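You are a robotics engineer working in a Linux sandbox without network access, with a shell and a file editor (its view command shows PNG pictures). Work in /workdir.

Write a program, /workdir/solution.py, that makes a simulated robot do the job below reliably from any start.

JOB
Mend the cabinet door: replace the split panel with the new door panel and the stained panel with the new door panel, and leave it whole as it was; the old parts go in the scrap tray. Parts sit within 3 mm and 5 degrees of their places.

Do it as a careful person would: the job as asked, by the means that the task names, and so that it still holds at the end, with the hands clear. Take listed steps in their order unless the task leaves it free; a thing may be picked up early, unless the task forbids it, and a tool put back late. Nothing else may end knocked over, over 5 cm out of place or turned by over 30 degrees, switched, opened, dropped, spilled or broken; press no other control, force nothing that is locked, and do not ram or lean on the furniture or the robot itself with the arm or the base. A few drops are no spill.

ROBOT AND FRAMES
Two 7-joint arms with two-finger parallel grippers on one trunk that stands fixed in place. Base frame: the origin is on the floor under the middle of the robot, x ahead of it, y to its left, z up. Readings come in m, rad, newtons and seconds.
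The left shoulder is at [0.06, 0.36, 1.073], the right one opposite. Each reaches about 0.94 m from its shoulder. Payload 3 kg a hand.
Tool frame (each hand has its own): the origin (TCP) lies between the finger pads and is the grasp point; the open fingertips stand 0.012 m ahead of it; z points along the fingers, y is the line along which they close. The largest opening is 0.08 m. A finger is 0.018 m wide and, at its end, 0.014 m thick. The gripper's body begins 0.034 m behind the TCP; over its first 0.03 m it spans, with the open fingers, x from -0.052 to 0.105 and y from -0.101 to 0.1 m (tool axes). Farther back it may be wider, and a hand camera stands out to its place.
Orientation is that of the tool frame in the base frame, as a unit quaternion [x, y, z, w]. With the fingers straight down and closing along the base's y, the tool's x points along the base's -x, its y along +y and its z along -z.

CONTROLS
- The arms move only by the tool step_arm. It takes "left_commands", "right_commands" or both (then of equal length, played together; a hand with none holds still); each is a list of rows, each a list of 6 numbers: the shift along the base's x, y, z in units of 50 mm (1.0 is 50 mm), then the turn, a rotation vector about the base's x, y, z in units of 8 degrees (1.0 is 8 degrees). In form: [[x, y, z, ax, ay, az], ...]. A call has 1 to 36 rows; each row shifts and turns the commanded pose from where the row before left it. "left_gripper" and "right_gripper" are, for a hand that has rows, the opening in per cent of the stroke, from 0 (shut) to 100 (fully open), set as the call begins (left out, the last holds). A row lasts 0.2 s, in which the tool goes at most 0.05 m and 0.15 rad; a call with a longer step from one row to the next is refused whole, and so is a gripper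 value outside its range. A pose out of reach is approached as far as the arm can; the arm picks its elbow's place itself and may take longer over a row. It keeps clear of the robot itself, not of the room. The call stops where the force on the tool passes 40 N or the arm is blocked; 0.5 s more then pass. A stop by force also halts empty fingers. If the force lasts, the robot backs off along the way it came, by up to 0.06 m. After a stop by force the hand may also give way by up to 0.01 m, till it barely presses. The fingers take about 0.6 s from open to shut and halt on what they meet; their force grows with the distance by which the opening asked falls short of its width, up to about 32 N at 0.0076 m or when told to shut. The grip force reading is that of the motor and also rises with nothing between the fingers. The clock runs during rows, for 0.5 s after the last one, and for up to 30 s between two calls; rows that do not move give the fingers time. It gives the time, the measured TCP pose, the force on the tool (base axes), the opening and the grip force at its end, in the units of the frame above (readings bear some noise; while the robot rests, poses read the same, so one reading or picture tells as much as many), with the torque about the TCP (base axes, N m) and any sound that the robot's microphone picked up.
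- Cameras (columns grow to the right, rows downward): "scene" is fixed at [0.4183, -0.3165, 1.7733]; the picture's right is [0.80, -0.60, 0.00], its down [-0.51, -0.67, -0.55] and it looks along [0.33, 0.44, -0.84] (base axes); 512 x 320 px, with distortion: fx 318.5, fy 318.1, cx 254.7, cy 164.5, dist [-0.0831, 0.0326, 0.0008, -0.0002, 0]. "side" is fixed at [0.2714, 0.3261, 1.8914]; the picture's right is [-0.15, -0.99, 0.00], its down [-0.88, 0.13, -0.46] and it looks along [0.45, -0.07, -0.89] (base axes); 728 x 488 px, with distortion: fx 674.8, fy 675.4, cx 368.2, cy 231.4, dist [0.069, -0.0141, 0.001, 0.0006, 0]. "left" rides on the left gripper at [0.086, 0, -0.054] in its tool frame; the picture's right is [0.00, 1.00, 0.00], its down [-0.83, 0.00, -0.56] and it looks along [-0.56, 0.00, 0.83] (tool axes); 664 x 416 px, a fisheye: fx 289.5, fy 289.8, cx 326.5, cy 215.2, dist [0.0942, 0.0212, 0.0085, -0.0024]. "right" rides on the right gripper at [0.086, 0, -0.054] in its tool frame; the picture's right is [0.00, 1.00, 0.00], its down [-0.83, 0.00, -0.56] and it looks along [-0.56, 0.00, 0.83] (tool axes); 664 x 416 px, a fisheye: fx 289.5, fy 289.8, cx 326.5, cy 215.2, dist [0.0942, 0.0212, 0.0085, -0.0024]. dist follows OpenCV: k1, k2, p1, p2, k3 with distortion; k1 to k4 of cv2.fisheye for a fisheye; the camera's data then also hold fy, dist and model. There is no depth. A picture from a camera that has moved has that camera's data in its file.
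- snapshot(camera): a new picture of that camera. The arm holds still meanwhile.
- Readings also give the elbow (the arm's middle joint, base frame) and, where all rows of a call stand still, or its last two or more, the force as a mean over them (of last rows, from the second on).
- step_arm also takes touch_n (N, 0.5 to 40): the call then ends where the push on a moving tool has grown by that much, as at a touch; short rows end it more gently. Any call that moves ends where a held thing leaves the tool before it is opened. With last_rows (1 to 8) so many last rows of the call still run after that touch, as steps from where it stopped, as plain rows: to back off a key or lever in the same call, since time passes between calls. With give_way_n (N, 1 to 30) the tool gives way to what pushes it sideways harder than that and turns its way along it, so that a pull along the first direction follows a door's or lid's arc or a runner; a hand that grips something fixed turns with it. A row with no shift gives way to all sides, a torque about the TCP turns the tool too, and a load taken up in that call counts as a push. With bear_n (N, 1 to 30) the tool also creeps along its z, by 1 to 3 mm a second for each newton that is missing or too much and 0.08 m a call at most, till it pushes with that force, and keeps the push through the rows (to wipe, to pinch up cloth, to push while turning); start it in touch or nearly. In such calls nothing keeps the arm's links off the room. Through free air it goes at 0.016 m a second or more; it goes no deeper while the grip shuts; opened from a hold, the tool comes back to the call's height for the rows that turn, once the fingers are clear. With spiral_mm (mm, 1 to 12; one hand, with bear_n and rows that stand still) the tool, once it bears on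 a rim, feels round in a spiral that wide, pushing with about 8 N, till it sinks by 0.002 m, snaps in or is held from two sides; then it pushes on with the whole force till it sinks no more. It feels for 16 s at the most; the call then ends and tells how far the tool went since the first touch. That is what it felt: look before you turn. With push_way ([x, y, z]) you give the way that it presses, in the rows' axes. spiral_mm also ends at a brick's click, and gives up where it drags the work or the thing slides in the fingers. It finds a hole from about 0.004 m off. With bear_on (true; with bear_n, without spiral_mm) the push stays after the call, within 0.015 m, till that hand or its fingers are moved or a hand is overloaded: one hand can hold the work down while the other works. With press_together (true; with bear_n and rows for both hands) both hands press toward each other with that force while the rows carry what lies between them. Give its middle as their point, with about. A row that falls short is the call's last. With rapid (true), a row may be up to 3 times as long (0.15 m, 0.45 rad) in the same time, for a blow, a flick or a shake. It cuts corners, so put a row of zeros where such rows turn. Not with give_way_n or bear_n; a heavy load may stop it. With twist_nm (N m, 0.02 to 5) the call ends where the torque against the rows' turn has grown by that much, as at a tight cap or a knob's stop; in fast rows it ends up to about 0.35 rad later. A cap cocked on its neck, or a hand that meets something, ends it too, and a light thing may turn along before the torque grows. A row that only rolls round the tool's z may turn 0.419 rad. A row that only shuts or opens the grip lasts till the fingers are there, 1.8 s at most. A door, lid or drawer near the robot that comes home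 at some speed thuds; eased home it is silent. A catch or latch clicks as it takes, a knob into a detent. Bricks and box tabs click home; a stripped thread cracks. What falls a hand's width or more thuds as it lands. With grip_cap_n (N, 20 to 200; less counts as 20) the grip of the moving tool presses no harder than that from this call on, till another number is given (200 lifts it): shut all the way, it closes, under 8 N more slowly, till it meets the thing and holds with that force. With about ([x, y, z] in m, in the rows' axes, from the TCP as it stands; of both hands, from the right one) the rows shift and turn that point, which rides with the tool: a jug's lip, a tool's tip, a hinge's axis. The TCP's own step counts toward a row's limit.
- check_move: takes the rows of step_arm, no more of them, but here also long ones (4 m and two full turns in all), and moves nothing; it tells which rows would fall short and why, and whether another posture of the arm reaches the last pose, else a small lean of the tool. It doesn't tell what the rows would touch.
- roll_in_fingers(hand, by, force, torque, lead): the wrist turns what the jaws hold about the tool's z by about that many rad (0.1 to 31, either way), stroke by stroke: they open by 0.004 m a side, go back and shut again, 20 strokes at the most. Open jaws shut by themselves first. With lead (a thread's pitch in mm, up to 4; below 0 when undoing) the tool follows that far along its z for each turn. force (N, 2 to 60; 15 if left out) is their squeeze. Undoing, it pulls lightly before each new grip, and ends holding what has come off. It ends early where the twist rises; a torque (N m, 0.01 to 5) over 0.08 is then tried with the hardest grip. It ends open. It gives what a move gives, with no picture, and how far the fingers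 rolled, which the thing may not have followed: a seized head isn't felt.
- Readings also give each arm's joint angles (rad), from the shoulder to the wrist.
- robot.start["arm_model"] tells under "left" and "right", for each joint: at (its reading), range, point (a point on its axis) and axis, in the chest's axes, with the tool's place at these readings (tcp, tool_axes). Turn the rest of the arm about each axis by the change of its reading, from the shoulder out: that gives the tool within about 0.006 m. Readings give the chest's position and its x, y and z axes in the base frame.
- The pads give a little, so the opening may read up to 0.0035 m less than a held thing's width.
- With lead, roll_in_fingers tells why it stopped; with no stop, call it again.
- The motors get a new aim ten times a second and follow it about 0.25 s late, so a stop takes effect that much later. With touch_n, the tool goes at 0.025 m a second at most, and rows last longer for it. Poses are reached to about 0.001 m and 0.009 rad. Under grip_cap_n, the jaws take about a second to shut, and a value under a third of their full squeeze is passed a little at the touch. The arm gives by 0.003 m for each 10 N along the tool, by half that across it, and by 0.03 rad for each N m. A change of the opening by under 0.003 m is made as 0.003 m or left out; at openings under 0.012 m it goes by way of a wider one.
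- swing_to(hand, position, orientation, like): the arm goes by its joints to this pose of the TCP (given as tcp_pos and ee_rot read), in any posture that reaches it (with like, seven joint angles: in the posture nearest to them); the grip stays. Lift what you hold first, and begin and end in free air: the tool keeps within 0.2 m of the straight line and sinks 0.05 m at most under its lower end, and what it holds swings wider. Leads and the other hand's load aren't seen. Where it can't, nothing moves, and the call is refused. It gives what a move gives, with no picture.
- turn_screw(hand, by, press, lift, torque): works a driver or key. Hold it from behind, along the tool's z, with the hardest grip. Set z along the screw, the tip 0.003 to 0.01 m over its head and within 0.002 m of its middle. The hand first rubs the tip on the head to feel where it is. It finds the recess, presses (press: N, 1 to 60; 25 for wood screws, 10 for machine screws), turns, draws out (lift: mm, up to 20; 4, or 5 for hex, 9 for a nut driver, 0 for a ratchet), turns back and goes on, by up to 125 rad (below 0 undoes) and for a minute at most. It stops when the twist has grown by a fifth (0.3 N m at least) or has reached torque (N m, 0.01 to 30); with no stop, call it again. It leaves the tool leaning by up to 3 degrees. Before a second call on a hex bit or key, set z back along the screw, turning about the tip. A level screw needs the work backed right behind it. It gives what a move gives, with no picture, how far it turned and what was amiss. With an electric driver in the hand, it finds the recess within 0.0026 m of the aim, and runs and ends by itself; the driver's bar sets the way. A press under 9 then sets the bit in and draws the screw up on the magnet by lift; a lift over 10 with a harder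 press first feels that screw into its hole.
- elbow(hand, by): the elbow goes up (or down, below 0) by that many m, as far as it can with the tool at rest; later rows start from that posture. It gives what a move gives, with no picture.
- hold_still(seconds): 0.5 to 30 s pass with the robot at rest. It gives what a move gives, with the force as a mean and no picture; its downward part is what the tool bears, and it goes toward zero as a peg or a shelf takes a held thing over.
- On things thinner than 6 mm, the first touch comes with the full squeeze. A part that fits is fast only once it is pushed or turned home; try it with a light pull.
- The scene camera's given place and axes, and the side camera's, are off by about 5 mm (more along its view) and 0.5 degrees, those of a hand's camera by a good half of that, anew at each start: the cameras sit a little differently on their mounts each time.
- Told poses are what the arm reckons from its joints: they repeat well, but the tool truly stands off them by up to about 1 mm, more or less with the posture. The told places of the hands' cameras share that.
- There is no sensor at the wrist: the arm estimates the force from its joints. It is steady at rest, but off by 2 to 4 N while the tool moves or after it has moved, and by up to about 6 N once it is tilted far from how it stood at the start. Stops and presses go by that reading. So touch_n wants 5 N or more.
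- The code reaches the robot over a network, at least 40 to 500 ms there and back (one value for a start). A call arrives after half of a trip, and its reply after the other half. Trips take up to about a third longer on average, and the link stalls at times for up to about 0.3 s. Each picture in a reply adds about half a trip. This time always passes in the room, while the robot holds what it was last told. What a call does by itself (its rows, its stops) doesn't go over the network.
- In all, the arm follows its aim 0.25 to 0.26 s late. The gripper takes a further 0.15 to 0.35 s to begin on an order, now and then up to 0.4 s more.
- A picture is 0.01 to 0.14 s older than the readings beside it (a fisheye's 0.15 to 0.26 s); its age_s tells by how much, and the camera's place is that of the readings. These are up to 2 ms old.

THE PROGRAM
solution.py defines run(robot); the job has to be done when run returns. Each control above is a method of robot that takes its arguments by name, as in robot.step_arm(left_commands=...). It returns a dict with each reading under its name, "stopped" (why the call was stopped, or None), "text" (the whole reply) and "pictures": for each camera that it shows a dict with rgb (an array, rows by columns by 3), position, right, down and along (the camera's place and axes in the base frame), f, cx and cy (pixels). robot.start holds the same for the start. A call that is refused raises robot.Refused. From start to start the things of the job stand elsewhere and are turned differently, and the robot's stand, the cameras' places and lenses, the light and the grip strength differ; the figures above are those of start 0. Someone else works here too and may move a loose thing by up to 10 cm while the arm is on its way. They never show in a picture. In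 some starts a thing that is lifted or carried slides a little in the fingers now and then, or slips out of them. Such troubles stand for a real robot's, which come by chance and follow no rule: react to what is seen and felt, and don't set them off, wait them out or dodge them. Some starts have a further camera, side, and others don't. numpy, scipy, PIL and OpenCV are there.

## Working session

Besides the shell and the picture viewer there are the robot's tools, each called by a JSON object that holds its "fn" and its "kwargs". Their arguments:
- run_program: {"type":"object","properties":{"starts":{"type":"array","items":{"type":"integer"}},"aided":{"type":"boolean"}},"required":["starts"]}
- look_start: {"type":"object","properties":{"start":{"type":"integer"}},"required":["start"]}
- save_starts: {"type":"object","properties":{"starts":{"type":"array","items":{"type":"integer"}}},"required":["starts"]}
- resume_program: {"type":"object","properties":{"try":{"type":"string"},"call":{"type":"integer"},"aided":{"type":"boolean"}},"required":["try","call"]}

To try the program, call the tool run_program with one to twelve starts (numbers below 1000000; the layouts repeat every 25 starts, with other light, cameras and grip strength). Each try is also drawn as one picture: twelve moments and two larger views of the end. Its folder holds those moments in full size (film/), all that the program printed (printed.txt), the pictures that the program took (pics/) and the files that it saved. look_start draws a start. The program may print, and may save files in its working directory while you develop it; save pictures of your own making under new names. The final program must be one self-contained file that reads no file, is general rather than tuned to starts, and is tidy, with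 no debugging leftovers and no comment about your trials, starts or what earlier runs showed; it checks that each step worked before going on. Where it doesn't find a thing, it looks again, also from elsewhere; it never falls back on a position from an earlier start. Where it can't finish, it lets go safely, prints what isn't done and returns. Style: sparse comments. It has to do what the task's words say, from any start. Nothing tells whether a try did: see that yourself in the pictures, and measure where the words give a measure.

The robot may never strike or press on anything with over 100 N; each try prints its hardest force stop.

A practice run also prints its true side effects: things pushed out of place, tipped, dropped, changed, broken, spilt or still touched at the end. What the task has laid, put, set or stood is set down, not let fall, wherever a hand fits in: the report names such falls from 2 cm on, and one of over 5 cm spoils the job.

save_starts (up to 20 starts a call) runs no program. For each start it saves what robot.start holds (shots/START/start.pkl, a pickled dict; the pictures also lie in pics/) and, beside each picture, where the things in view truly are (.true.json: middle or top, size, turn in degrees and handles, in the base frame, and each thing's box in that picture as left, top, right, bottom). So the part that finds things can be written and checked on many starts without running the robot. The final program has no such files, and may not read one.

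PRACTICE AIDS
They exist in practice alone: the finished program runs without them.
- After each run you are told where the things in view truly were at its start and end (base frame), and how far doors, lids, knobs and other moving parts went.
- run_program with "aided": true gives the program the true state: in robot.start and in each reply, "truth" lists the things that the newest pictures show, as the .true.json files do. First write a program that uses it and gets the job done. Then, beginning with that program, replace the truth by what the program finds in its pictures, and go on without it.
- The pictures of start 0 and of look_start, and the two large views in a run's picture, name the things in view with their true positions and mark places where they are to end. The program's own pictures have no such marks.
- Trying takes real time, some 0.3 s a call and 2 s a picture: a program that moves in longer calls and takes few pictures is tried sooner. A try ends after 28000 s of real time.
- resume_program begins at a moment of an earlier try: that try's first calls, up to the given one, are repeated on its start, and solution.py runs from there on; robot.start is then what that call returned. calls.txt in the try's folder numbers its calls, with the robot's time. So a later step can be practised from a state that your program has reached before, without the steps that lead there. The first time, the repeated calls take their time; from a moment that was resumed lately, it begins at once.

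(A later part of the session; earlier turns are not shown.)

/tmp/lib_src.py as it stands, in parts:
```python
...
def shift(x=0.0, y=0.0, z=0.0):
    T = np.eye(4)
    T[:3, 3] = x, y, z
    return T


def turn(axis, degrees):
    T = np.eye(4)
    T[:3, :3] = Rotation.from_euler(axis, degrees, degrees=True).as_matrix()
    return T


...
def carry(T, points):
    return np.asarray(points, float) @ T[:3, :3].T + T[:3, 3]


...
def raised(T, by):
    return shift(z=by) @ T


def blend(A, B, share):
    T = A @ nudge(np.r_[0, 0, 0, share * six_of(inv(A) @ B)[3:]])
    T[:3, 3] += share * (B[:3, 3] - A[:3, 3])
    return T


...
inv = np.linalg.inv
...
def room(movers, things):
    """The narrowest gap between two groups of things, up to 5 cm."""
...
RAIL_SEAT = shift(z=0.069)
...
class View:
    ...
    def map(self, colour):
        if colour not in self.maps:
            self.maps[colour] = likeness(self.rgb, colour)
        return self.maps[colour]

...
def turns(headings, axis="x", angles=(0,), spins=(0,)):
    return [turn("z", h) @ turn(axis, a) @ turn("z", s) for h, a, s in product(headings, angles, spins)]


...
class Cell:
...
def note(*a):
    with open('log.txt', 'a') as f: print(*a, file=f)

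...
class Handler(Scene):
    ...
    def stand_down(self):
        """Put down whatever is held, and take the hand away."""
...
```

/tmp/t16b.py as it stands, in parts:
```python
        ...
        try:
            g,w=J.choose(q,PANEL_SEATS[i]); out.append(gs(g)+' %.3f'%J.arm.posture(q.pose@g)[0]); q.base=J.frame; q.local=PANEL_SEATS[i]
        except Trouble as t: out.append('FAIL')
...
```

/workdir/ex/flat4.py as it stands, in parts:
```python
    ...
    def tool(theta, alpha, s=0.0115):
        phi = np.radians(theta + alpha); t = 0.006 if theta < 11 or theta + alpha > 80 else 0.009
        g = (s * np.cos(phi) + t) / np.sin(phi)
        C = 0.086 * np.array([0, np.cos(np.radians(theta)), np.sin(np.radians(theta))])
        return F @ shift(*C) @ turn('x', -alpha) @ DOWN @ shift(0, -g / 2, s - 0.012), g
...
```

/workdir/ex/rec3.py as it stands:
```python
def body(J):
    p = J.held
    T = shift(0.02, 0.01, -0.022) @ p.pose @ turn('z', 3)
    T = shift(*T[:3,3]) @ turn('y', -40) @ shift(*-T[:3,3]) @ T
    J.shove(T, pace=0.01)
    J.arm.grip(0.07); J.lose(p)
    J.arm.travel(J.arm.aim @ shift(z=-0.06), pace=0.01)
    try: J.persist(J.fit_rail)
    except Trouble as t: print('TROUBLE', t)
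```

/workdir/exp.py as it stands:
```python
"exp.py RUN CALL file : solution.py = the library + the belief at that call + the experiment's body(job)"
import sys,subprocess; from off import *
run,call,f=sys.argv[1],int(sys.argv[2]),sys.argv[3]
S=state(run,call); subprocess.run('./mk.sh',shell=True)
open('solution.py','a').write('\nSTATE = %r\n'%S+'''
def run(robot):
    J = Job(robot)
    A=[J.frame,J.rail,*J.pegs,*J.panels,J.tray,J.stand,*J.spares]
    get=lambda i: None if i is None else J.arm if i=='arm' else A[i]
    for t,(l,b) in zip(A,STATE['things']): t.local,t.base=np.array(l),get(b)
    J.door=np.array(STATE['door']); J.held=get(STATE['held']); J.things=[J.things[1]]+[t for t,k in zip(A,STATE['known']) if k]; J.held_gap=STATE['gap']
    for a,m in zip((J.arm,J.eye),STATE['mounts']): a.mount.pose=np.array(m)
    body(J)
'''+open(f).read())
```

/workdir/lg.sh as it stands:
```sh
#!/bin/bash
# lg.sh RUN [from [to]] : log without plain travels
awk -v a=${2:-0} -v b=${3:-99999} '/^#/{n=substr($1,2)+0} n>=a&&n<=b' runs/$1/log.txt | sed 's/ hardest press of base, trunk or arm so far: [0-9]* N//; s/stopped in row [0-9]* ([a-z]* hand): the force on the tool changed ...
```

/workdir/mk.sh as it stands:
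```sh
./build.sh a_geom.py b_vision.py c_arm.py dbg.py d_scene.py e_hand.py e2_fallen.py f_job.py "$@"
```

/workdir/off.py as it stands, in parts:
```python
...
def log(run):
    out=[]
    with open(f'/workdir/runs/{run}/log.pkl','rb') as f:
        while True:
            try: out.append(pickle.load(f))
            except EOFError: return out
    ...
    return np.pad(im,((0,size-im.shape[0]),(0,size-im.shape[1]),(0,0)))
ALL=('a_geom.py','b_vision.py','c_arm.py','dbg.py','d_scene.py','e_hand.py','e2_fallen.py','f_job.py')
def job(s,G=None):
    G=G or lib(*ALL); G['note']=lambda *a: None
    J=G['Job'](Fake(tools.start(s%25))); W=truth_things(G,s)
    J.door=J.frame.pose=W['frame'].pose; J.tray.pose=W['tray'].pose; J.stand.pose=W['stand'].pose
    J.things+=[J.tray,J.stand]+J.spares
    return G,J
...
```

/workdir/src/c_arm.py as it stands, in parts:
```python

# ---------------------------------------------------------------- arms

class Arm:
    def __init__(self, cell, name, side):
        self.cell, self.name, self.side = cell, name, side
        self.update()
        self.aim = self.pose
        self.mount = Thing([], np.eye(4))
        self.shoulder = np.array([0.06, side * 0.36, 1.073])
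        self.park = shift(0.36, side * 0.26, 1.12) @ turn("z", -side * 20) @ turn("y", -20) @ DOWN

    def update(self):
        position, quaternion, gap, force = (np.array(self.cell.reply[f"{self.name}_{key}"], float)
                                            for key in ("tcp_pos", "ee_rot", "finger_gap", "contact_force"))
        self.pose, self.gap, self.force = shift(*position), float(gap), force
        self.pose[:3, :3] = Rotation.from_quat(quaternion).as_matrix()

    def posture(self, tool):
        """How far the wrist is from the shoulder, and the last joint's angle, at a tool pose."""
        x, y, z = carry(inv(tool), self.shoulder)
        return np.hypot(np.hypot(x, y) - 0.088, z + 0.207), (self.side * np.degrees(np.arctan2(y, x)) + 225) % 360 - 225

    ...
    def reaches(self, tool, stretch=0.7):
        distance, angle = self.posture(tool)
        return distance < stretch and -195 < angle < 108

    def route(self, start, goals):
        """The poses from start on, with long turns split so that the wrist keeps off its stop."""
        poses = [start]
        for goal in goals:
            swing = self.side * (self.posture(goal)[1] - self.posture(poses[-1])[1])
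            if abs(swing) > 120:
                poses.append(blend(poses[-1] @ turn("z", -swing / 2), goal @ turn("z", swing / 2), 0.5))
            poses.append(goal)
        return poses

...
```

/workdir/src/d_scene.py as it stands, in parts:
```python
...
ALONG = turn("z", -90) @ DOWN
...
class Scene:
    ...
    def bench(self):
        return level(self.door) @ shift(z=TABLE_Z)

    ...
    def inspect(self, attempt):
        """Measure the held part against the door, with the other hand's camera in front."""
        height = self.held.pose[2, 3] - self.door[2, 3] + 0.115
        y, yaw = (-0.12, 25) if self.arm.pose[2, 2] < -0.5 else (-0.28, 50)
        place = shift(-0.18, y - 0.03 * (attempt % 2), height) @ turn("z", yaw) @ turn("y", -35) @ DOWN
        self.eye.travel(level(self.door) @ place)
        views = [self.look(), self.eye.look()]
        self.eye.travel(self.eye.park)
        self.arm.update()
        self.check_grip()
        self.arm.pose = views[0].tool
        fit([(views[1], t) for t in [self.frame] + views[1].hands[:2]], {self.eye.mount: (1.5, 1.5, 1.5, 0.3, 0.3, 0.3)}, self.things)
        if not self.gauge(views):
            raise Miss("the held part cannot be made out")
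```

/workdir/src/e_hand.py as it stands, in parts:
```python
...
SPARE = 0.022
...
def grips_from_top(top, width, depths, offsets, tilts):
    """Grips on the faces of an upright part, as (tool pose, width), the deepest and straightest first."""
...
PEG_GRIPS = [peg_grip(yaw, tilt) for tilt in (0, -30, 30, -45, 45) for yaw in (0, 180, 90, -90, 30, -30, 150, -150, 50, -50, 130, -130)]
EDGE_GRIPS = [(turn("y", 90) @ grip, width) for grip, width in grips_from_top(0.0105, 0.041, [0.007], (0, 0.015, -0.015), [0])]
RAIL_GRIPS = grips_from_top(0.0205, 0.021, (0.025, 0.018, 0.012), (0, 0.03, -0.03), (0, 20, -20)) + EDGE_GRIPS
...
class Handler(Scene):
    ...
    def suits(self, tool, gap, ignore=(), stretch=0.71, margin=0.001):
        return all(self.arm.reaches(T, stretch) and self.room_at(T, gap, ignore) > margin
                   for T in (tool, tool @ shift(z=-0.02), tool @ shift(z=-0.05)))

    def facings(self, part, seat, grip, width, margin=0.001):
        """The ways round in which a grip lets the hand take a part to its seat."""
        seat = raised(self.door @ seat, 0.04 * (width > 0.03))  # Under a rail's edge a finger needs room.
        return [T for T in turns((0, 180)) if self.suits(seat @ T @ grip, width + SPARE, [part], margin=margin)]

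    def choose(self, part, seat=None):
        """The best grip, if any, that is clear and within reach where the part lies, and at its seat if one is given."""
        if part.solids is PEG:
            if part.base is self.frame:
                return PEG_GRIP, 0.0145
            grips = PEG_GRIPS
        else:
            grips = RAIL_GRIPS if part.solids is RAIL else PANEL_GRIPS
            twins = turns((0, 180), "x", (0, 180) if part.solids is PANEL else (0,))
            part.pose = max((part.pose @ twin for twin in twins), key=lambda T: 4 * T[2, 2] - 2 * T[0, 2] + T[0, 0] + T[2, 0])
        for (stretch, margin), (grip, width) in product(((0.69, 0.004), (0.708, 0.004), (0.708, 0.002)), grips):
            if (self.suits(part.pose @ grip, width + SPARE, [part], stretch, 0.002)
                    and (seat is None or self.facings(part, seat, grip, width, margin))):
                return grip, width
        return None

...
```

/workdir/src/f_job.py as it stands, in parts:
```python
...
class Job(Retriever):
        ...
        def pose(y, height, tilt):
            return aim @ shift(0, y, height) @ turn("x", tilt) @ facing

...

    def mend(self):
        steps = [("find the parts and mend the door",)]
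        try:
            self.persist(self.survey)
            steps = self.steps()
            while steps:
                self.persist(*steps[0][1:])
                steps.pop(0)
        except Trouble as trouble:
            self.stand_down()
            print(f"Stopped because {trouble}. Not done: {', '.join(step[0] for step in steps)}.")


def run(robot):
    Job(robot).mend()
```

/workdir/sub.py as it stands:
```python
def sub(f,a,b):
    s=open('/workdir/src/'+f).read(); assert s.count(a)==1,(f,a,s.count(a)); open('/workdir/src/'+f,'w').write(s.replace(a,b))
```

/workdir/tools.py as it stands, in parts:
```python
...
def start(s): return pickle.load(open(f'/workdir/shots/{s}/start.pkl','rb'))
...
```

```bash
cd /workdir && sed 's/ hardest press of base, trunk or arm so far: [0-9]* N//' runs/043_start37/log.txt | sed 's/  */ /g' | cut -c1-230 | head -60
```

```text
#1 378s shove:1061<body:1678 l [0.6105, 0.298, 0.7733] F [1.9, -0.2, 2.0] g 0.0211
#2 381s grip:615<body:1679 l [0.6132, 0.2981, 0.7805] F [7.0, 0.2, 22.6] g 0.0677
#3 383s travel:600<body:1680 l [0.5719, 0.2977, 0.8201] F [1.8, -0.8, 2.7] g 0.0703
#4 387s travel:600<go:748<hunt:876 l [0.6108, 0.2979, 1.0401] F [1.5, 0.2, 2.7] g 0.0799
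#6 391s travel:600<go:748<hunt:876 l [0.6308, 0.1981, 1.0397] F [0.8, -0.4, 2.3] g 0.0799
#8 397s travel:600<go:748<hunt:876 l [0.6612, 0.349, 1.04] F [0.8, -1.6, 1.5] g 0.0799
locate red 3 0.89 [598.4 296.3 760.3 0.2 -86.3 6. ]
#10 406s travel:600<go:748<find_groove:1325 l [0.6066, 0.1672, 0.819] F [0.3, -1.3, 0.7] g 0.0799
locate groove 28.1
#12 410s travel:600<go:748<find_groove:1325 l [0.5873, 0.4294, 0.8199] F [0.9, -0.9, 2.1] g 0.0799
locate groove 51.3
locate drag left 4 4 [ -0. 0. -10.5 -0. 0. -40. ] [ 598.3 297.5 739.8 -0. -0. -176.3] [ 578.3 267.5 739.8 -0. -0. -176.3]
#14 419s travel:600<go:748<approach:905 l [0.5977, 0.2979, 0.8304] F [0.5, -0.3, 0.7] g 0.0126
match red 0.84 3.4 0.3
#16 421s travel:600<drag:1247<retrieve:1350 l [0.5994, 0.301, 0.7954] F [0.4, 0.5, 0.5] g 0.0126
#17 424s drag:1248<retrieve:1350<pick:1355 l [0.6002, 0.3001, 0.7824] F [-1.1, -1.4, 2.8] g 0.0126 stopped in row 11 (left hand): the force on the tool changed by as much as was asked; the commanded pose now l
#18 427s drag:1250<retrieve:1350<pick:1355 l [0.5777, 0.2677, 0.7791] F [0.6, -0.9, 0.4] g 0.0126
#19 429s travel:600<drag:1252<retrieve:1350 l [0.5775, 0.268, 0.829] F [0.9, 0.7, 0.1] g 0.0126
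#21 436s travel:600<go:748<find_groove:1325 l [0.5918, 0.1368, 0.8201] F [-0.2, -0.1, 1.9] g 0.0795
locate groove 27.9
#23 445s travel:600<go:748<find_groove:1325 l [0.5584, 0.3946, 0.8196] F [1.4, -0.1, 0.9] g 0.0795
locate groove 51.0
#25 450s travel:600<go:748<approach:905 l [0.5762, 0.2671, 0.8198] F [1.3, 0.5, -0.9] g 0.0625
match red 0.93 1.3 0.1
grip [ 3.5 0. 0. 0. 90. -0. ] 0.041
#27 453s travel:600<grasp:1041<pick:1055 l [0.5751, 0.268, 0.7944] F [1.0, -1.0, 1.2] g 0.0625
#28 456s grasp:1042<pick:1055<pick:1356 l [0.5754, 0.2681, 0.7553] F [-0.3, -0.5, 1.9] g 0.0625
#29 458s grip:615<grasp:1043<pick:1055 l [0.5755, 0.268, 0.7552] F [1.3, -0.2, 0.3] g 0.0418
#30 460s shove:1061<pick:1056<pick:1356 l [0.575, 0.2677, 0.7902] F [2.0, -0.3, -0.5] g 0.0418
#31 468s travel:600<go:748<bring:1067 l [0.6886, 0.2867, 1.0142] F [2.2, 1.8, 3.7] g 0.0418
#32 469s travel:600<go:748<bring:1067 l [0.6891, 0.2859, 1.0137] F [3.6, 1.2, 2.8] g 0.0418
#33 470s travel:600<go:748<bring:1067 l [0.6891, 0.2866, 1.0145] F [2.0, 1.1, 2.6] g 0.0418
#34 472s go:750<bring:1067<line_up:1427 l [0.689, 0.2869, 1.0447] F [1.2, 1.3, 3.0] g 0.0418
MISS fit_rail the arm did not get where it was sent
#35 473s travel:600<go:748<bring:1067 l [0.69, 0.2884, 1.0419] F [3.4, 1.5, 3.7] g 0.0418
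#36 474s travel:600<go:748<bring:1067 l [0.6907, 0.2891, 1.0396] F [1.2, 1.0, 3.1] g 0.0418
#37 475s travel:600<go:748<bring:1067 l [0.6918, 0.2914, 1.0369] F [2.6, 2.1, 3.9] g 0.0418
#38 477s go:750<bring:1067<line_up:1427 l [0.6912, 0.291, 1.0672] F [3.0, 0.9, 3.7] g 0.0418
MISS fit_rail the arm did not get where it was sent
#39 478s travel:600<go:748<bring:1067 l [0.6925, 0.293, 1.0612] F [2.1, 2.0, 3.9] g 0.0418
#40 479s travel:600<go:748<bring:1067 l [0.6936, 0.2938, 1.0583] F [1.9, 1.1, 3.4] g 0.0418
#41 480s travel:600<go:748<bring:1067 l [0.6938, 0.2947, 1.0559] F [2.6, 1.4, 3.6] g 0.0418
#42 482s go:750<bring:1067<line_up:1427 l [0.6943, 0.2954, 1.0858] F [2.6, -0.2, 2.8] g 0.0418
MISS fit_rail the arm did not get where it was sent
#43 483s travel:600<go:748<bring:1067 l [0.6946, 0.296, 1.0827] F [4.2, 1.5, 3.9] g 0.0418
#44 484s travel:600<go:748<bring:1067 l [0.6954, 0.2959, 1.0798] F [2.8, 0.6, 3.8] g 0.0418
#45 485s travel:600<go:748<bring:1067 l [0.6954, 0.297, 1.0766] F [3.2, 1.7, 3.6] g 0.0418
#46 486s go:750<bring:1067<line_up:1427 l [0.6956, 0.2969, 1.107] F [2.4, -0.4, 3.9] g 0.0418
MISS fit_rail the arm did not get where it was sent
#47 488s travel:600<go:748<bring:1067 l [0.6962, 0.2978, 1.0994] F [2.2, 0.7, 2.9] g 0.0418
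#48 489s travel:600<go:748<bring:1067 l [0.6972, 0.2987, 1.096] F [2.2, 0.1, 3.1] g 0.0418
#49 490s travel:600<go:748<bring:1067 l [0.6977, 0.2999, 1.0929] F [2.8, 1.5, 5.5] g 0.0418
#50 491s go:750<bring:1067<line_up:1427 l [0.6976, 0.2999, 1.1225] F [2.5, -0.2, 3.9] g 0.0418
MISS fit_rail the arm did not get where it was sent
#51 493s travel:600<go:748<bring:1067 l [0.6984, 0.3015, 1.1133] F [0.8, 1.6, 5.7] g 0.0418
#52 494s travel:600<go:748<bring:1067 l [0.6991, 0.3026, 1.1087] F [2.6, 0.8, 3.4] g 0.0418
#53 495s travel:600<go:748<bring:1067 l [0.6992, 0.3024, 1.1041] F [2.4, 0.9, 4.3] g 0.0418
#54 496s go:750<bring:1067<line_up:1427 l [0.699, 0.3027, 1.1348] F [2.1, 1.3, 2.6] g 0.0418
MISS fit_rail the arm did not get where it was sent
#55 498s travel:600<go:748<bring:1067 l [0.7002, 0.3035, 1.1243] F [3.0, -0.1, 3.1] g 0.0418
```

View /workdir/runs/043_start37/film.png

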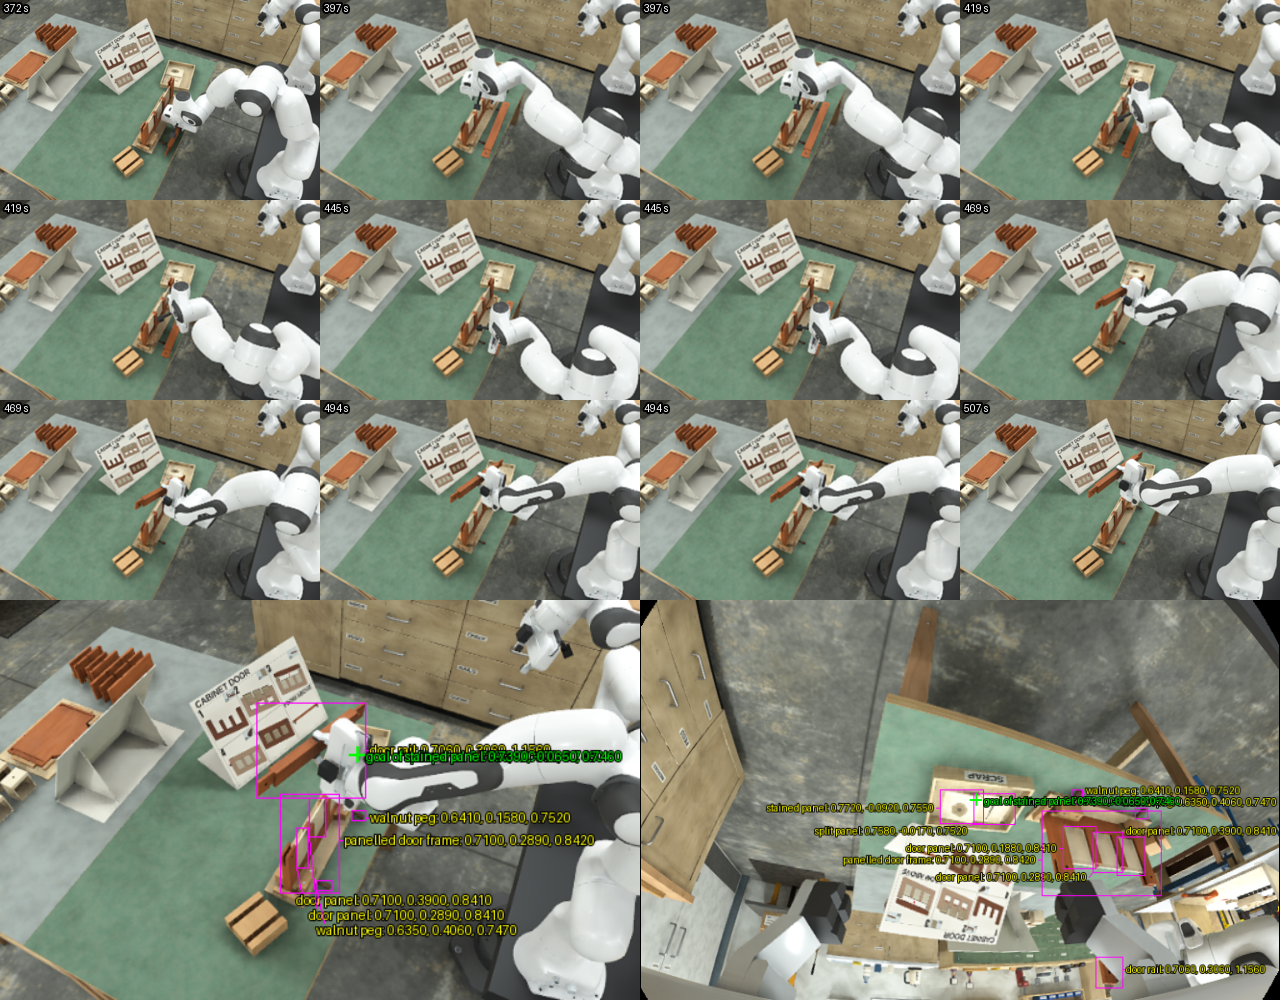

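```bash
cd /workdir && python3 - <<'EOF'
from off import *
L=log('043_start37')
for i in (29,30,32,40):
    e=L[i]; print(i+1,e['left_joint angles'],e['left_tcp_pos'],e['left_ee_rot'],e['left_elbow'],e['stopped']); print([l for l in e['text'].split('\n') if not l.startswith(('left','right','chest'))])
s=tools.start(12)
for j in s['arm_model']['left']['joints'] if isinstance(s['arm_model']['left'],dict) and 'joints' in s['arm_model']['left'] else s['arm_model']['left']: print(j)
EOF
cat fk.py
```

```text
30 [-0.963, 0.956, 1.089, 2.194, -1.25, 0.867, -0.49] [0.575, 0.2677, 0.7902] [0.663, 0.748, 0.003, 0.002] [0.28, 0.548, 1.2239] None
['clock: 459.6']
31 [-0.485, 0.202, 0.557, 2.316, 2.857, 0.85, -1.794] [0.6886, 0.2867, 1.0142] [-0.349, 0.64, -0.482, 0.486] [0.197, 0.3831, 1.3679] None
['clock: 468.0']
33 [-0.953, 0.337, 1.026, 2.302, 2.861, 0.806, -1.963] [0.6891, 0.2866, 1.0145] [-0.352, 0.637, -0.483, 0.486] [0.2019, 0.4371, 1.357] None
['clock: 470.1']
41 [-0.93, 0.199, 0.998, 2.293, 2.85, 0.791, -1.754] [0.6938, 0.2947, 1.0559] [-0.369, 0.613, -0.507, 0.479] [0.179, 0.4041, 1.3739] None
['clock: 480.0']
at
range
point
axis
slides
tcp
tool_axes
import numpy as np, tools
from scipy.spatial.transform import Rotation as R
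M=tools.start(0)['arm_model']
def fk(side,q):
    m=M[side]; J=[dict(point=p,axis=a,at=t) for p,a,t in zip(m['point'],m['axis'],m['at'])]
    T=np.eye(4); out=[]
    for j,a in zip(J,q):
        p=np.array(j['point']); ax=np.array(j['axis'])
        out.append((T[:3,:3]@p+T[:3,3]+[0,0,1.0732],T[:3,:3]@ax))
        D=np.eye(4); D[:3,:3]=R.from_rotvec(ax*(a-j['at'])).as_matrix(); D[:3,3]=p-D[:3,:3]@p; T=T@D
    return out
```

```bash
cd /workdir && python3 - <<'EOF'
import tools,numpy as np
m=tools.start(12)['arm_model']['left']
for k in m: print(k,np.round(m[k],3).tolist() if k!='slides' else m[k])
EOF
```

```text
at [-0.247, -0.471, -0.005, 2.44, -0.002, 1.172, -0.249]
range [[-2.862, 2.862], [-1.728, 1.728], [-2.862, 2.862], [0.105, 3.037], [-2.862, 2.862], [-0.576, 3.124], [-3.648, 2.077]]
point [[0.06, 0.36, 0.0], [0.06, 0.36, 0.0], [-0.079, 0.325, 0.282], [-0.008, 0.343, 0.319], [0.366, 0.439, 0.246], [0.366, 0.439, 0.246], [0.451, 0.461, 0.14]]
axis [[0.0, 0.0, -1.0], [-0.244, 0.97, 0.0], [0.44, 0.111, -0.891], [-0.248, 0.969, -0.002], [-0.893, -0.228, 0.387], [-0.248, 0.969, -0.0], [-0.001, 0.0, 1.0]]
slides [False, False, False, False, False, False, False]
tcp [0.452, 0.461, 0.04]
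tool_axes [[-1.0, -0.001, -0.001], [-0.001, 1.0, -0.0], [0.001, -0.0, -1.0]]
```

```bash
cd /workdir && python3 - <<'EOF'
from sub import sub
sub('c_arm.py','''# ---------------------------------------------------------------- arms
''','''# ---------------------------------------------------------------- arms

def on_its_side(tool):
    return abs(tool[2, 1]) > 0.9


def hanging(tool):
    """The pose from which a hand comes on to its side by a plain pitch, which bends the wrist the right way."""
    return shift(*tool[:3, 3]) @ turn("y", 90 * on_its_side(tool)) @ shift(*-tool[:3, 3]) @ tool

''')
sub('c_arm.py','''        x, y, z = carry(inv(tool), self.shoulder)
        return''','''        x, y, z = carry(inv(hanging(tool)), self.shoulder)
        return''')
sub('c_arm.py','''            swing = self.side * (self.posture(goal)[1] - self.posture(poses[-1])[1])
            if abs(swing) > 120:
                poses.append(blend(poses[-1] @ turn("z", -swing / 2), goal @ turn("z", swing / 2), 0.5))
            poses.append(goal)
''','''            last = poses[-1]
            swing = self.side * (self.posture(goal)[1] - self.posture(last)[1])
            pitched = on_its_side(last) != on_its_side(goal)
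            poses += [hanging(last)] * (pitched and on_its_side(last))
            if abs(swing) > 120:
                poses.append(blend(hanging(last) @ turn("z", -swing / 2), hanging(goal) @ turn("z", swing / 2), 0.5))
            poses += [hanging(goal)] * (pitched and on_its_side(goal)) + [goal]
''')
sub('e_hand.py','''EDGE_GRIPS = [(turn("y", 90) @ grip, width) for grip, width in grips_from_top(0.0105, 0.041, [0.007], (0, 0.015, -0.015), [0])]''',
'''EDGE_GRIPS = [(turn("z", 180) @ shift(-0.0055, offset) @ turn("z", 15) @ turn("y", -90) @ ALONG, 0.041) for offset in (0, -0.015, 0.015)]''')
sub('d_scene.py','''(-0.12, 25) if self.arm.pose[2, 2] < -0.5 else (-0.28, 50)''','''(-0.28, 50) if on_its_side(self.arm.pose) else (-0.12, 25)''')
EOF
python3 - <<'EOF'
from off import *
G,J=job(12); globals().update({k:v for k,v in G.items() if not k.startswith('__')})
g=EDGE_GRIPS[0][0]; print((turn('z',180)@g).round(3)); print(hanging(turn('z',180)@g).round(3)); print(ALONG.round(2))
J.rail.base=None; J.rail.pose=J.bench@shift(-.135,0,.0105)@turn('y',90)
print(J.facings(J.rail,RAIL_SEAT,g,.041), J.choose(J.rail,RAIL_SEAT))
J.rail.pose=J.bench@shift(-.135,0,.0105)@turn('y',-90)
print(J.choose(J.rail,RAIL_SEAT), J.arm.posture(J.rail.pose@g))
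EOF
```

```text
[[-0.259  0.     0.966 -0.006]
 [ 0.966  0.     0.259  0.   ]
 [-0.     1.    -0.     0.   ]
 [ 0.     0.     0.     1.   ]]
[[-0.     1.    -0.    -0.006]
 [ 0.966  0.     0.259  0.   ]
 [ 0.259  0.    -0.966  0.   ]
 [ 0.     0.     0.     1.   ]]
[[-0.  1.  0.  0.]
 [ 1.  0. -0.  0.]
 [-0.  0. -1.  0.]
 [ 0.  0.  0.  1.]]
[array([[1., 0., 0., 0.],
       [0., 1., 0., 0.],
       [0., 0., 1., 0.],
       [0., 0., 0., 1.]]), array([[-1., -0.,  0.,  0.],
       [ 0., -1.,  0.,  0.],
       [ 0.,  0.,  1.,  0.],
       [ 0.,  0.,  0.,  1.]])] (array([[ 0.25881905, -0.        , -0.96592583,  0.0055    ],
       [-0.96592583, -0.        , -0.25881905, -0.        ],
       [-0.        ,  1.        , -0.        ,  0.        ],
       [ 0.        ,  0.        ,  0.        ,  1.        ]]), 0.041)
(array([[ 0.25881905, -0.        , -0.96592583,  0.0055    ],
       [-0.96592583, -0.        , -0.25881905, -0.        ],
       [-0.        ,  1.        , -0.        ,  0.        ],
       [ 0.        ,  0.        ,  0.        ,  1.        ]]), 0.041) (np.float64(0.44301768948548154), np.float64(88.39493335359487))
```

```bash
cd /workdir && python3 - <<'EOF'
from sub import sub
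sub('c_arm.py','''return distance < stretch and -195 < angle < 108''','''return distance < stretch and -195 < angle < 108 and hanging(tool)[2, 2] < 0.1''')
EOF
python3 exp.py 030_start37 147 ex/rec3.py
```

```text
replay ended Stop(147)
```

{"fn": "resume_program", "kwargs": {"try": "030_start37", "call": 147, "aided": true}}

```text
start 37: the program crashed; ended at 375 s after 0 calls; force stops 0; side effects: door rail is still touched; picture: runs/044_start37/film.png
truly, at the start (base frame, m): door rail middle [0.71, 0.29, 0.911], turned -90.0 degrees; door panel middle [0.71, 0.595, 0.802], turned -112.0 degrees; door panel middle [0.766, 0.573, 0.802], turned -112.0 degrees; door panel middle [0.71, 0.189, 0.841], turned -90.0 degrees; walnut peg middle [0.7, 0.449, 0.911], turned -90.0 degrees; walnut peg middle [0.7, 0.131, 0.911], turned -90.0 degrees; split panel middle [0.71, 0.391, 0.841], turned -90.0 degrees; stained panel middle [0.71, 0.29, 0.841], turned -90.0 degrees; scrap tray inside top [0.739, -0.066, 0.746], turned -80.0 degrees; scrap tray middle [0.739, -0.066, 0.757], turned -80.0 degrees
truly, at the end (base frame, m): door rail middle [0.587, 0.288, 0.801], turned -90.0 degrees; door panel middle [0.71, 0.39, 0.841], turned 90.0 degrees; door panel middle [0.71, 0.289, 0.841], turned -90.0 degrees; door panel middle [0.71, 0.188, 0.841], turned -90.0 degrees; walnut peg middle [0.631, 0.406, 0.747], turned -90.0 degrees; walnut peg middle [0.631, 0.172, 0.747], turned -90.0 degrees; split panel middle [0.758, -0.017, 0.752], turned 97.0 degrees; stained panel middle [0.772, -0.092, 0.755], turned -81.0 degrees; scrap tray inside top [0.739, -0.065, 0.746], turned -80.0 degrees; panelled door frame middle [0.71, 0.289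, 0.842], turned -90.0 degrees; panel stand middle [0.738, 0.584, 0.764], turned -112.0 degrees; scrap tray middle [0.739, -0.065, 0.757], turned -80.0 degrees
Traceback (most recent call last):
  File "solution.py", line 1685, in run
    body(J)
    ~~~~^^^
  File "solution.py", line 1690, in body
    J.shove(T, pace=0.01)
    ~~~~~~~^^^^^^^^^^^^^^
  File "solution.py", line 1073, in shove
    done = self.arm.move(*[goal @ inv(self.held.local) for goal in goals], **options)
  File "solution.py", line 596, in move
    poses = self.route(self.aim, goals)
  File "solution.py", line 579, in route
    poses += [hanging(last)] * (pitched and on_its_side(last))
             ~~~~~~~~~~~~~~~~^~~~~~~~~~~~~~~~~~~~~~~~~~~~~~~~~
TypeError: can't multiply sequence by non-int of type 'numpy.bool'
```

```bash
cd /workdir && ./lg.sh $(ls runs | tail -1) | head -70
```

```text
awk: fatal: cannot open file `runs/044_start37/log.txt' for reading: No such file or directory
```

```bash
cd /workdir && python3 - <<'EOF'
from sub import sub
sub('c_arm.py','''            poses += [hanging(last)] * (pitched and on_its_side(last))
''','''            if pitched and on_its_side(last):
                poses.append(hanging(last))
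''')
sub('c_arm.py','''            poses += [hanging(goal)] * (pitched and on_its_side(goal)) + [goal]
''','''            if pitched and on_its_side(goal):
                poses.append(hanging(goal))
            poses.append(goal)
''')
EOF
python3 exp.py 030_start37 147 ex/rec3.py
```

```text
replay ended Stop(147)
```

{"fn": "resume_program", "kwargs": {"try": "030_start37", "call": 147, "aided": true}}

```text
start 37: the program ran to its end; ended at 553 s after 63 calls; force stops 0; side effects: none; picture: runs/045_start37/film.png
truly, at the start (base frame, m): door rail middle [0.71, 0.29, 0.911], turned -90.0 degrees; door panel middle [0.71, 0.595, 0.802], turned -112.0 degrees; door panel middle [0.766, 0.573, 0.802], turned -112.0 degrees; door panel middle [0.71, 0.189, 0.841], turned -90.0 degrees; walnut peg middle [0.7, 0.449, 0.911], turned -90.0 degrees; walnut peg middle [0.7, 0.131, 0.911], turned -90.0 degrees; split panel middle [0.71, 0.391, 0.841], turned -90.0 degrees; stained panel middle [0.71, 0.29, 0.841], turned -90.0 degrees; scrap tray inside top [0.739, -0.066, 0.746], turned -80.0 degrees; scrap tray middle [0.739, -0.066, 0.757], turned -80.0 degrees
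truly, at the end (base frame, m): door rail middle [0.71, 0.289, 0.911], turned 90.0 degrees; door panel middle [0.71, 0.39, 0.841], turned 90.0 degrees; door panel middle [0.71, 0.289, 0.841], turned -90.0 degrees; door panel middle [0.71, 0.188, 0.841], turned -90.0 degrees; walnut peg middle [0.635, 0.406, 0.747], turned -90.0 degrees; walnut peg middle [0.632, 0.153, 0.747], turned -74.0 degrees; split panel middle [0.758, -0.017, 0.752], turned 97.0 degrees; stained panel middle [0.772, -0.092, 0.755], turned -81.0 degrees; scrap tray inside top [0.739, -0.065, 0.746], turned -80.0 degrees; panelled door frame middle [0.71, 0.289, 0.842], turned -90.0 degrees; panel stand middle [0.738, 0.584, 0.764], turned -112.0 degrees
```

```bash
cd /workdir && ./lg.sh $(ls runs | tail -1) | head -70
```

```text
#1 378s shove<body l [0.6105, 0.298, 0.7733] F [1.9, -0.2, 2.0] g 0.0211
#2 381s grip<body l [0.6132, 0.2981, 0.7805] F [7.0, 0.2, 22.6] g 0.0677
#3 383s travel<body l [0.5719, 0.2977, 0.8201] F [1.8, -0.8, 2.7] g 0.0703
locate red 3 0.91 [598.4 296.6 759.8 0.2 -86.2 5.9]
locate groove 31.4
locate groove 53.4
locate drag left 5 5 [ -0. 0. -10.5 -0. 0. -40. ] [ 598.9 297.3 739.8 -0. -0. -176.3] [ 578.9 257.3 739.8 -0. -0. -176.3]
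match red 0.85 4.0 0.2
#18 425s travel<drag<retrieve l [0.5993, 0.3012, 0.7953] F [-0.7, -1.6, 1.9] g 0.0126
#19 428s drag<retrieve<pick l [0.6004, 0.3012, 0.7824] F [0.5, -0.1, 1.7] g 0.0126 TOUCH
#20 432s drag<retrieve<pick l [0.5793, 0.2592, 0.7831] F [1.4, 4.1, 9.6] g 0.0118
#21 434s travel<drag<retrieve l [0.5783, 0.258, 0.8294] F [0.2, -1.1, 0.8] g 0.0126
#22 435s travel<drag<retrieve l [0.5793, 0.2593, 0.8333] F [1.2, -0.5, 1.1] g 0.0126
locate red 3 0.93 [572.1 252.4 754.7 9.2 -99.1 12.7]
locate groove 29.8
locate groove 45.4
match red 0.91 10.5 0.3
match red 0.91 7.4 0.0
grip [ 5.5 -0. 0. -119.3 -15.7 -119.3] 0.041
#42 490s travel<grasp<pick l [0.5584, 0.283, 0.7985] F [-0.4, 1.4, 1.7] g 0.0625
#43 492s grasp<pick<pick l [0.5675, 0.2717, 0.762] F [1.4, -0.5, 0.8] g 0.0625
#44 495s grip<grasp<pick l [0.5676, 0.2716, 0.763] F [1.5, -1.7, 3.0] g 0.0418
#45 496s shove<pick<pick l [0.5682, 0.2718, 0.7834] F [-0.5, -1.3, -0.3] g 0.0418
gauge 0.9 [ -2.5 -16.7 0.1 0. 0. -0.7]
#53 520s travel<fit_rail l [0.703, 0.2764, 0.9687] F [4.3, 1.0, 3.5] g 0.0418
#54 526s shove<fit_rail l [0.7022, 0.2763, 0.9515] F [5.1, 0.9, 3.8] g 0.0418
#55 528s shove<fit_rail l [0.7027, 0.2722, 0.9518] F [3.0, 1.9, 4.6] g 0.0418
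rail y -1.5
#56 534s shove<fit_rail l [0.7029, 0.2728, 0.9368] F [2.2, 3.1, 3.0] g 0.0418
gauge 0.83 [ 0.3 -0. -0.1 0. 0. -0.2]
feed short -2.3
#58 537s grip<settle<fit_rail l [0.7019, 0.2723, 0.9365] F [3.0, -0.6, 4.6] g 0.05
#59 540s settle<fit_rail l [0.6886, 0.2682, 0.9184] F [4.0, -0.9, 4.2] g 0.05
#60 542s grip<let_go<settle l [0.6888, 0.2682, 0.9187] F [4.0, -0.9, 5.5] g 0.0718
#61 544s travel<let_go<settle l [0.6311, 0.2519, 0.919] F [3.8, 1.3, 4.7] g 0.0718
seated 0.93 [ 0. -0. 0.3 -0.2 0. 0. ]
```

```bash
cd /workdir && python3 - <<'EOF'
from sub import sub
sub('e_hand.py','''    def facings(self, part, seat, grip, width, margin=0.001):
        """The ways round in which a grip lets the hand take a part to its seat."""
        seat = raised(self.door @ seat, 0.04 * (width > 0.03))  # Under a rail's edge a finger needs room.
        return [T for T in turns((0, 180)) if''','''    def facings(self, part, seat, grip, width, margin=0.001, ways=(0, 180)):
        """The ways round in which a grip lets the hand take a part to its seat."""
        seat = raised(self.door @ seat, 0.04 * (width > 0.03))  # Under a rail's edge a finger needs room.
        return [T for T in turns(ways) if''')
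sub('e_hand.py','''        for (stretch, margin), (grip, width) in product(((0.69, 0.004), (0.708, 0.004), (0.708, 0.002)), grips):
            if (self.suits(part.pose @ grip, width + SPARE, [part], stretch, 0.002)
                    and (seat is None or self.facings(part, seat, grip, width, margin))):
''','''        for way, (stretch, margin), (grip, width) in product((0, 180), ((0.69, 0.004), (0.708, 0.004), (0.708, 0.002)), grips):
            if (self.suits(part.pose @ grip, width + SPARE, [part], stretch, 0.002)
                    and (seat is None or self.facings(part, seat, grip, width, margin, [way]))):
''')
EOF
sed -i "s/out.append(gs(g)+' %.3f'%J.arm.posture(q.pose@g)\[0\])/out.append(gs(g)+' %.3f %.0f f%s'%(*J.arm.posture(q.pose@g),[int(T[0,0]) for T in J.facings(q,PANEL_SEATS[i],g,w)]))/" /tmp/t16b.py; python3 /tmp/t16b.py
```

```text
[  0.    0.   -4.5 127.3 127.3  -0. ] [-12.5   0.    3.    0.  180.    0. ] 0.06500000000000002
[  0.    0.   -4.5 127.3 127.3  -0. ]
[-12.5   0.    6.1   0.  180.    0. ]
0 d27 y-20 t0 F | tray[18  0  0] low 43 | d27 y-20 t0 F 0.599 51 f[1] | d27 y0 t0  | tray[ 26 -47   0] low 39 | d27 y0 t0  0.659 -127 f[1, -1] 1.0s
1 tray[18 47  0] low 43 | d27 y-20 t0 F 0.613 55 f[1] | tray[ 26 -24   0] low 39 | d27 y0 t0  0.674 -124 f[1, -1] 0.9s
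2 tray[18  0  0] low 43 | d27 y-20 t0 F 0.565 58 f[1] | tray[ 26 -47   0] low 39 | d27 y0 t0  0.627 -121 f[1, -1] 0.9s
3 tray[18 47  0] low 43 | d18 y0 t-12  0.580 -85 f[1] | tray[ 26 -24   0] low 39 | d27 y0 t0  0.638 -89 f[1, -1] 1.6s
4 tray[18  0  0] low 43 | d27 y-20 t0 F 0.497 45 f[1] | tray[26 24  0] low 39 | d27 y0 t0  0.554 -132 f[1, -1] 0.8s
5 tray[18  0  0] low 43 | d27 y-20 t0 F 0.522 85 f[1] | tray[26 47  0] low 39 | d27 y0 t0  0.583 -96 f[1, -1] 0.7s
6 tray[18 47  0] low 43 | d18 y0 t-12  0.545 -77 f[1] | tray[ 26 -24   0] low 39 | d27 y0 t0  0.596 -82 f[1, -1] 1.4s
7 tray[18 47  0] low 43 | d27 y-20 t0 F 0.551 88 f[1] | tray[ 26 -24   0] low 39 | d27 y0 t0  0.612 -94 f[1, -1] 0.9s
8 tray[18  0  0] low 43 | d27 y-20 t0 F 0.660 55 f[1] | tray[26 47  0] low 39 | d23 y-20 t-12  0.688 -119 f[1, -1] 0.9s
9 tray[18 24  0] low 43 | d27 y-20 t0 F 0.509 104 f[1] | tray[26 47  0] low 39 | d27 y0 t0  0.563 -79 f[1, -1] 0.5s
10 tray[18 47  0] low 43 | d27 y-20 t0 F 0.567 55 f[1] | tray[ 26 -24   0] low 39 | d27 y0 t0  0.628 -123 f[1, -1] 0.9s
11 tray[18 47  0] low 43 | d27 y-20 t0 F 0.582 53 f[1] | tray[ 26 -24   0] low 39 | d27 y0 t0  0.642 -126 f[1, -1] 0.9s
12 tray[18 47  0] low 43 | d27 y-20 t0 F 0.591 49 f[1] | tray[ 26 -24   0] low 39 | d27 y0 t0  0.650 -129 f[1, -1] 0.9s
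13 tray[18 47  0] low 43 | d27 y-20 t0 F 0.541 75 f[1] | tray[ 26 -24   0] low 39 | d27 y0 t0  0.604 -106 f[1, -1] 0.9s
14 tray[18 47  0] low 43 | d27 y-20 t0 F 0.580 42 f[1] | tray[ 26 -24   0] low 39 | d27 y0 t0  0.635 -135 f[1, -1] 0.9s
15 tray[18 47  0] low 43 | d18 y0 t-12  0.579 -93 f[1] | tray[ 18 -24   0] low 39 | d27 y0 t0  0.642 -96 f[1, -1] 1.2s
16 tray[18 47  0] low 43 | d27 y-20 t0 F 0.499 67 f[1] | tray[26  0  0] low 39 | d27 y0 t0  0.562 -113 f[1, -1] 0.8s
17 tray[18  0  0] low 43 | d27 y-20 t0 F 0.564 32 f[1] | tray[ 26 -47   0] low 39 | d27 y0 t0  0.614 -144 f[1, -1] 0.8s
18 tray[18 47  0] low 43 | d27 y-20 t0 F 0.646 82 f[1] | tray[ 26 -24   0] low 39 | d27 y-12 t0  0.706 -98 f[1, -1] 1.0s
19 tray[18 47  0] low 43 | d27 y-20 t0 F 0.588 46 f[1] | tray[ 26 -24   0] low 39 | d27 y0 t0  0.646 -132 f[1, -1] 0.9s
20 tray[18 47  0] low 43 | d27 y-20 t0 F 0.634 103 f[1] | tray[ 26 -24   0] low 39 | d27 y0 t0  0.689 -80 f[1, -1] 0.9s
21 tray[18  0  0] low 43 | d27 y-20 t0 F 0.505 71 f[1] | tray[26 47  0] low 39 | d27 y0 t0  0.568 -109 f[1, -1] 0.9s
22 tray[18 47  0] low 43 | d27 y-20 t0 F 0.658 56 f[1] | tray[18 24  0] low 39 | d23 y-20 t-12  0.688 -118 f[1, -1] 0.7s
23 tray[18  0  0] low 43 | d27 y-20 t0 F 0.590 91 f[1] | tray[ 26 -47   0] low 39 | d27 y0 t0  0.649 -91 f[1, -1] 0.9s
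24 tray[18 47  0] low 43 | d27 y-20 t0 F 0.651 58 f[1] | tray[ 26 -24   0] low 39 | d23 y-12 t-12  0.687 -117 f[1, -1] 1.1s
```

```bash
cd /workdir && python3 - <<'EOF'
from sub import sub
sub('f_job.py','''    def mend(self):
        steps = [("find the parts and mend the door",)]
        try:
            self.persist(self.survey)
            steps = self.steps()
            while steps:
                self.persist(*steps[0][1:])
                steps.pop(0)
        except Trouble as trouble:
            self.stand_down()
            print(f"Stopped because {trouble}. Not done: {', '.join(step[0] for step in steps)}.")
''','''    def mend(self):
        steps = [("find the parts and mend the door",)]
        try:
            self.persist(self.survey)
            steps = self.steps()
            while steps:
                name, step, *arguments = steps[0]
                try:
                    self.persist(step, *arguments)
                except Trouble as trouble:
                    if step != self.scrap or self.held or self.panels[arguments[0]].base:
                        raise
                    print(f"Not done: {name}, because {trouble}.")  # The door can be closed all the same.
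                steps.pop(0)
        except Trouble as trouble:
            self.stand_down()
            print(f"Stopped because {trouble}. Not done: {', '.join(step[0] for step in steps)}.")
''')
EOF
cat > src/z_drop.py <<'EOF'


# ---- development only: let a part fall somewhere on its way, and end after that step
class _Done(BaseException): pass
def run(robot):
    J = Job(robot)
    rng = np.random.default_rng(int(np.asarray(robot.start['pictures']['left']['rgb'], int).sum()) % 100000 + DROP_SEED)
    what = DROP_WHAT[rng.integers(len(DROP_WHAT))]
    name, lo, hi = what
    S = dict(left=rng.uniform(lo, hi), done=False, step=None)
    call = Cell.call
    def dropping(self, control, **a):
        rows = a.get('left_commands')
        if S['done'] or rows is None or not J.held or S['step'] != name: return call(self, control, **a)
        d = np.cumsum(np.linalg.norm(np.array(rows)[:, :3], axis=1) * 0.05)
        if d[-1] < S['left']:
            S['left'] -= d[-1]; return call(self, control, **a)
        k = int(np.searchsorted(d, S['left'])); S['done'] = True
        if k: call(self, control, left_commands=rows[:k])
        rest = (rows[k:k + 3] + [[0] * 6] * 3)[:4]
        r = call(self, control, left_commands=rest, left_gripper=(J.held_gap + 0.008) / 0.08 * 100)
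        r = call(self, control, left_commands=[[0] * 6] * 4, left_gripper=0)
        note('DROP', name, r['left_tcp_pos'], r['left_finger_gap'])
        r['stopped'] = 'lost'
        return r
    Cell.call = dropping
    steps = J.steps
    def wrapped():
        out = []
        for n, f, *a in steps():
            if S['step'] is None and DROP_STOP and out and out[-1][0] == name: break
            out.append((n, f, *a))
        names = {(f.__name__, *map(id, a)): n for n, f, *a in out}
        persist = J.persist
        def p(f, *a):
            S['step'] = names.get((f.__name__, *map(id, a))); return persist(f, *a)
        J.persist = p
        return out
    J.steps = wrapped
    J.mend()
EOF
cat > src/z_cfg.py <<'EOF'

DROP_SEED, DROP_STOP = 0, True
DROP_WHAT = [("scrap the split panel", 0.15, 0.7)]
EOF
./mk.sh z_cfg.py z_drop.py; ./lg.sh 030_start37 58 72;  grep -n "^#6[0-9]\|^#70" runs/030_start37/log.txt | cut -c1-120
```

```text
match red 1 0.3 0.0
grip [ -0. -20. 27.5 0. 0. 180. ] 0.012
#60 132s travel<grasp<pick l [0.711, 0.3712, 0.9083] F [0.0, -0.1, 0.8] g 0.034
#61 136s grasp<pick<scrap l [0.7111, 0.371, 0.8684] F [2.0, -0.3, 0.3] g 0.034
#62 138s grip<grasp<pick l [0.7109, 0.3712, 0.8681] F [0.6, 0.0, 0.5] g 0.0118
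#63 144s shove<pick<scrap l [0.7106, 0.3707, 1.0333] F [1.0, 0.0, -0.9] g 0.0118
gauge 0.81 [ 0. 0.7 1.2 0.2 -0.1 -0.1]
locate scrap 0.033 [58. 47. 6. 0. 0. 0.] 0.7
match tray 0.92 0.7 0.1
locate scrap 0.033 [58. 47. 6. 0. 0. -0.] 0.7
#71 166s scrap<mend l [0.7449, 0.0028, 0.8303] F [1.2, -0.3, 1.8] g 0.0118
#72 168s scrap<mend l [0.7451, 0.0032, 0.8188] F [2.1, -0.9, 2.1] g 0.0118
feed tray 0.8
62:#60 132s travel:586<grasp:989<pick:1003 l [0.711, 0.3712, 0.9083] F [0.0, -0.1, 0.8] g 0.034
63:#61 136s grasp:990<pick:1003<scrap:1201 l [0.7111, 0.371, 0.8684] F [2.0, -0.3, 0.3] g 0.034
64:#62 138s grip:601<grasp:991<pick:1003 l [0.7109, 0.3712, 0.8681] F [0.6, 0.0, 0.5] g 0.0118
65:#63 144s shove:1009<pick:1004<scrap:1201 l [0.7106, 0.3707, 1.0333] F [1.0, 0.0, -0.9] g 0.0118
66:#64 145s travel:586<go:734<bring:1015 l [0.7101, 0.3716, 1.0342] F [0.4, 0.1, -1.0] g 0.0118
67:#65 149s travel:586<inspect:910<scrap:1203 r [0.5309, 0.1698, 1.1211] F [1.6, 1.9, 0.4] g 0.0799
68:#68 154s travel:586<inspect:912<scrap:1203 r [0.3595, -0.2597, 1.1202] F [1.7, 2.0, -0.7] g 0.0799
71:#69 162s travel:586<go:734<approach:867 l [0.7453, 0.0037, 0.8987] F [1.6, 0.0, 1.1] g 0.0118
```

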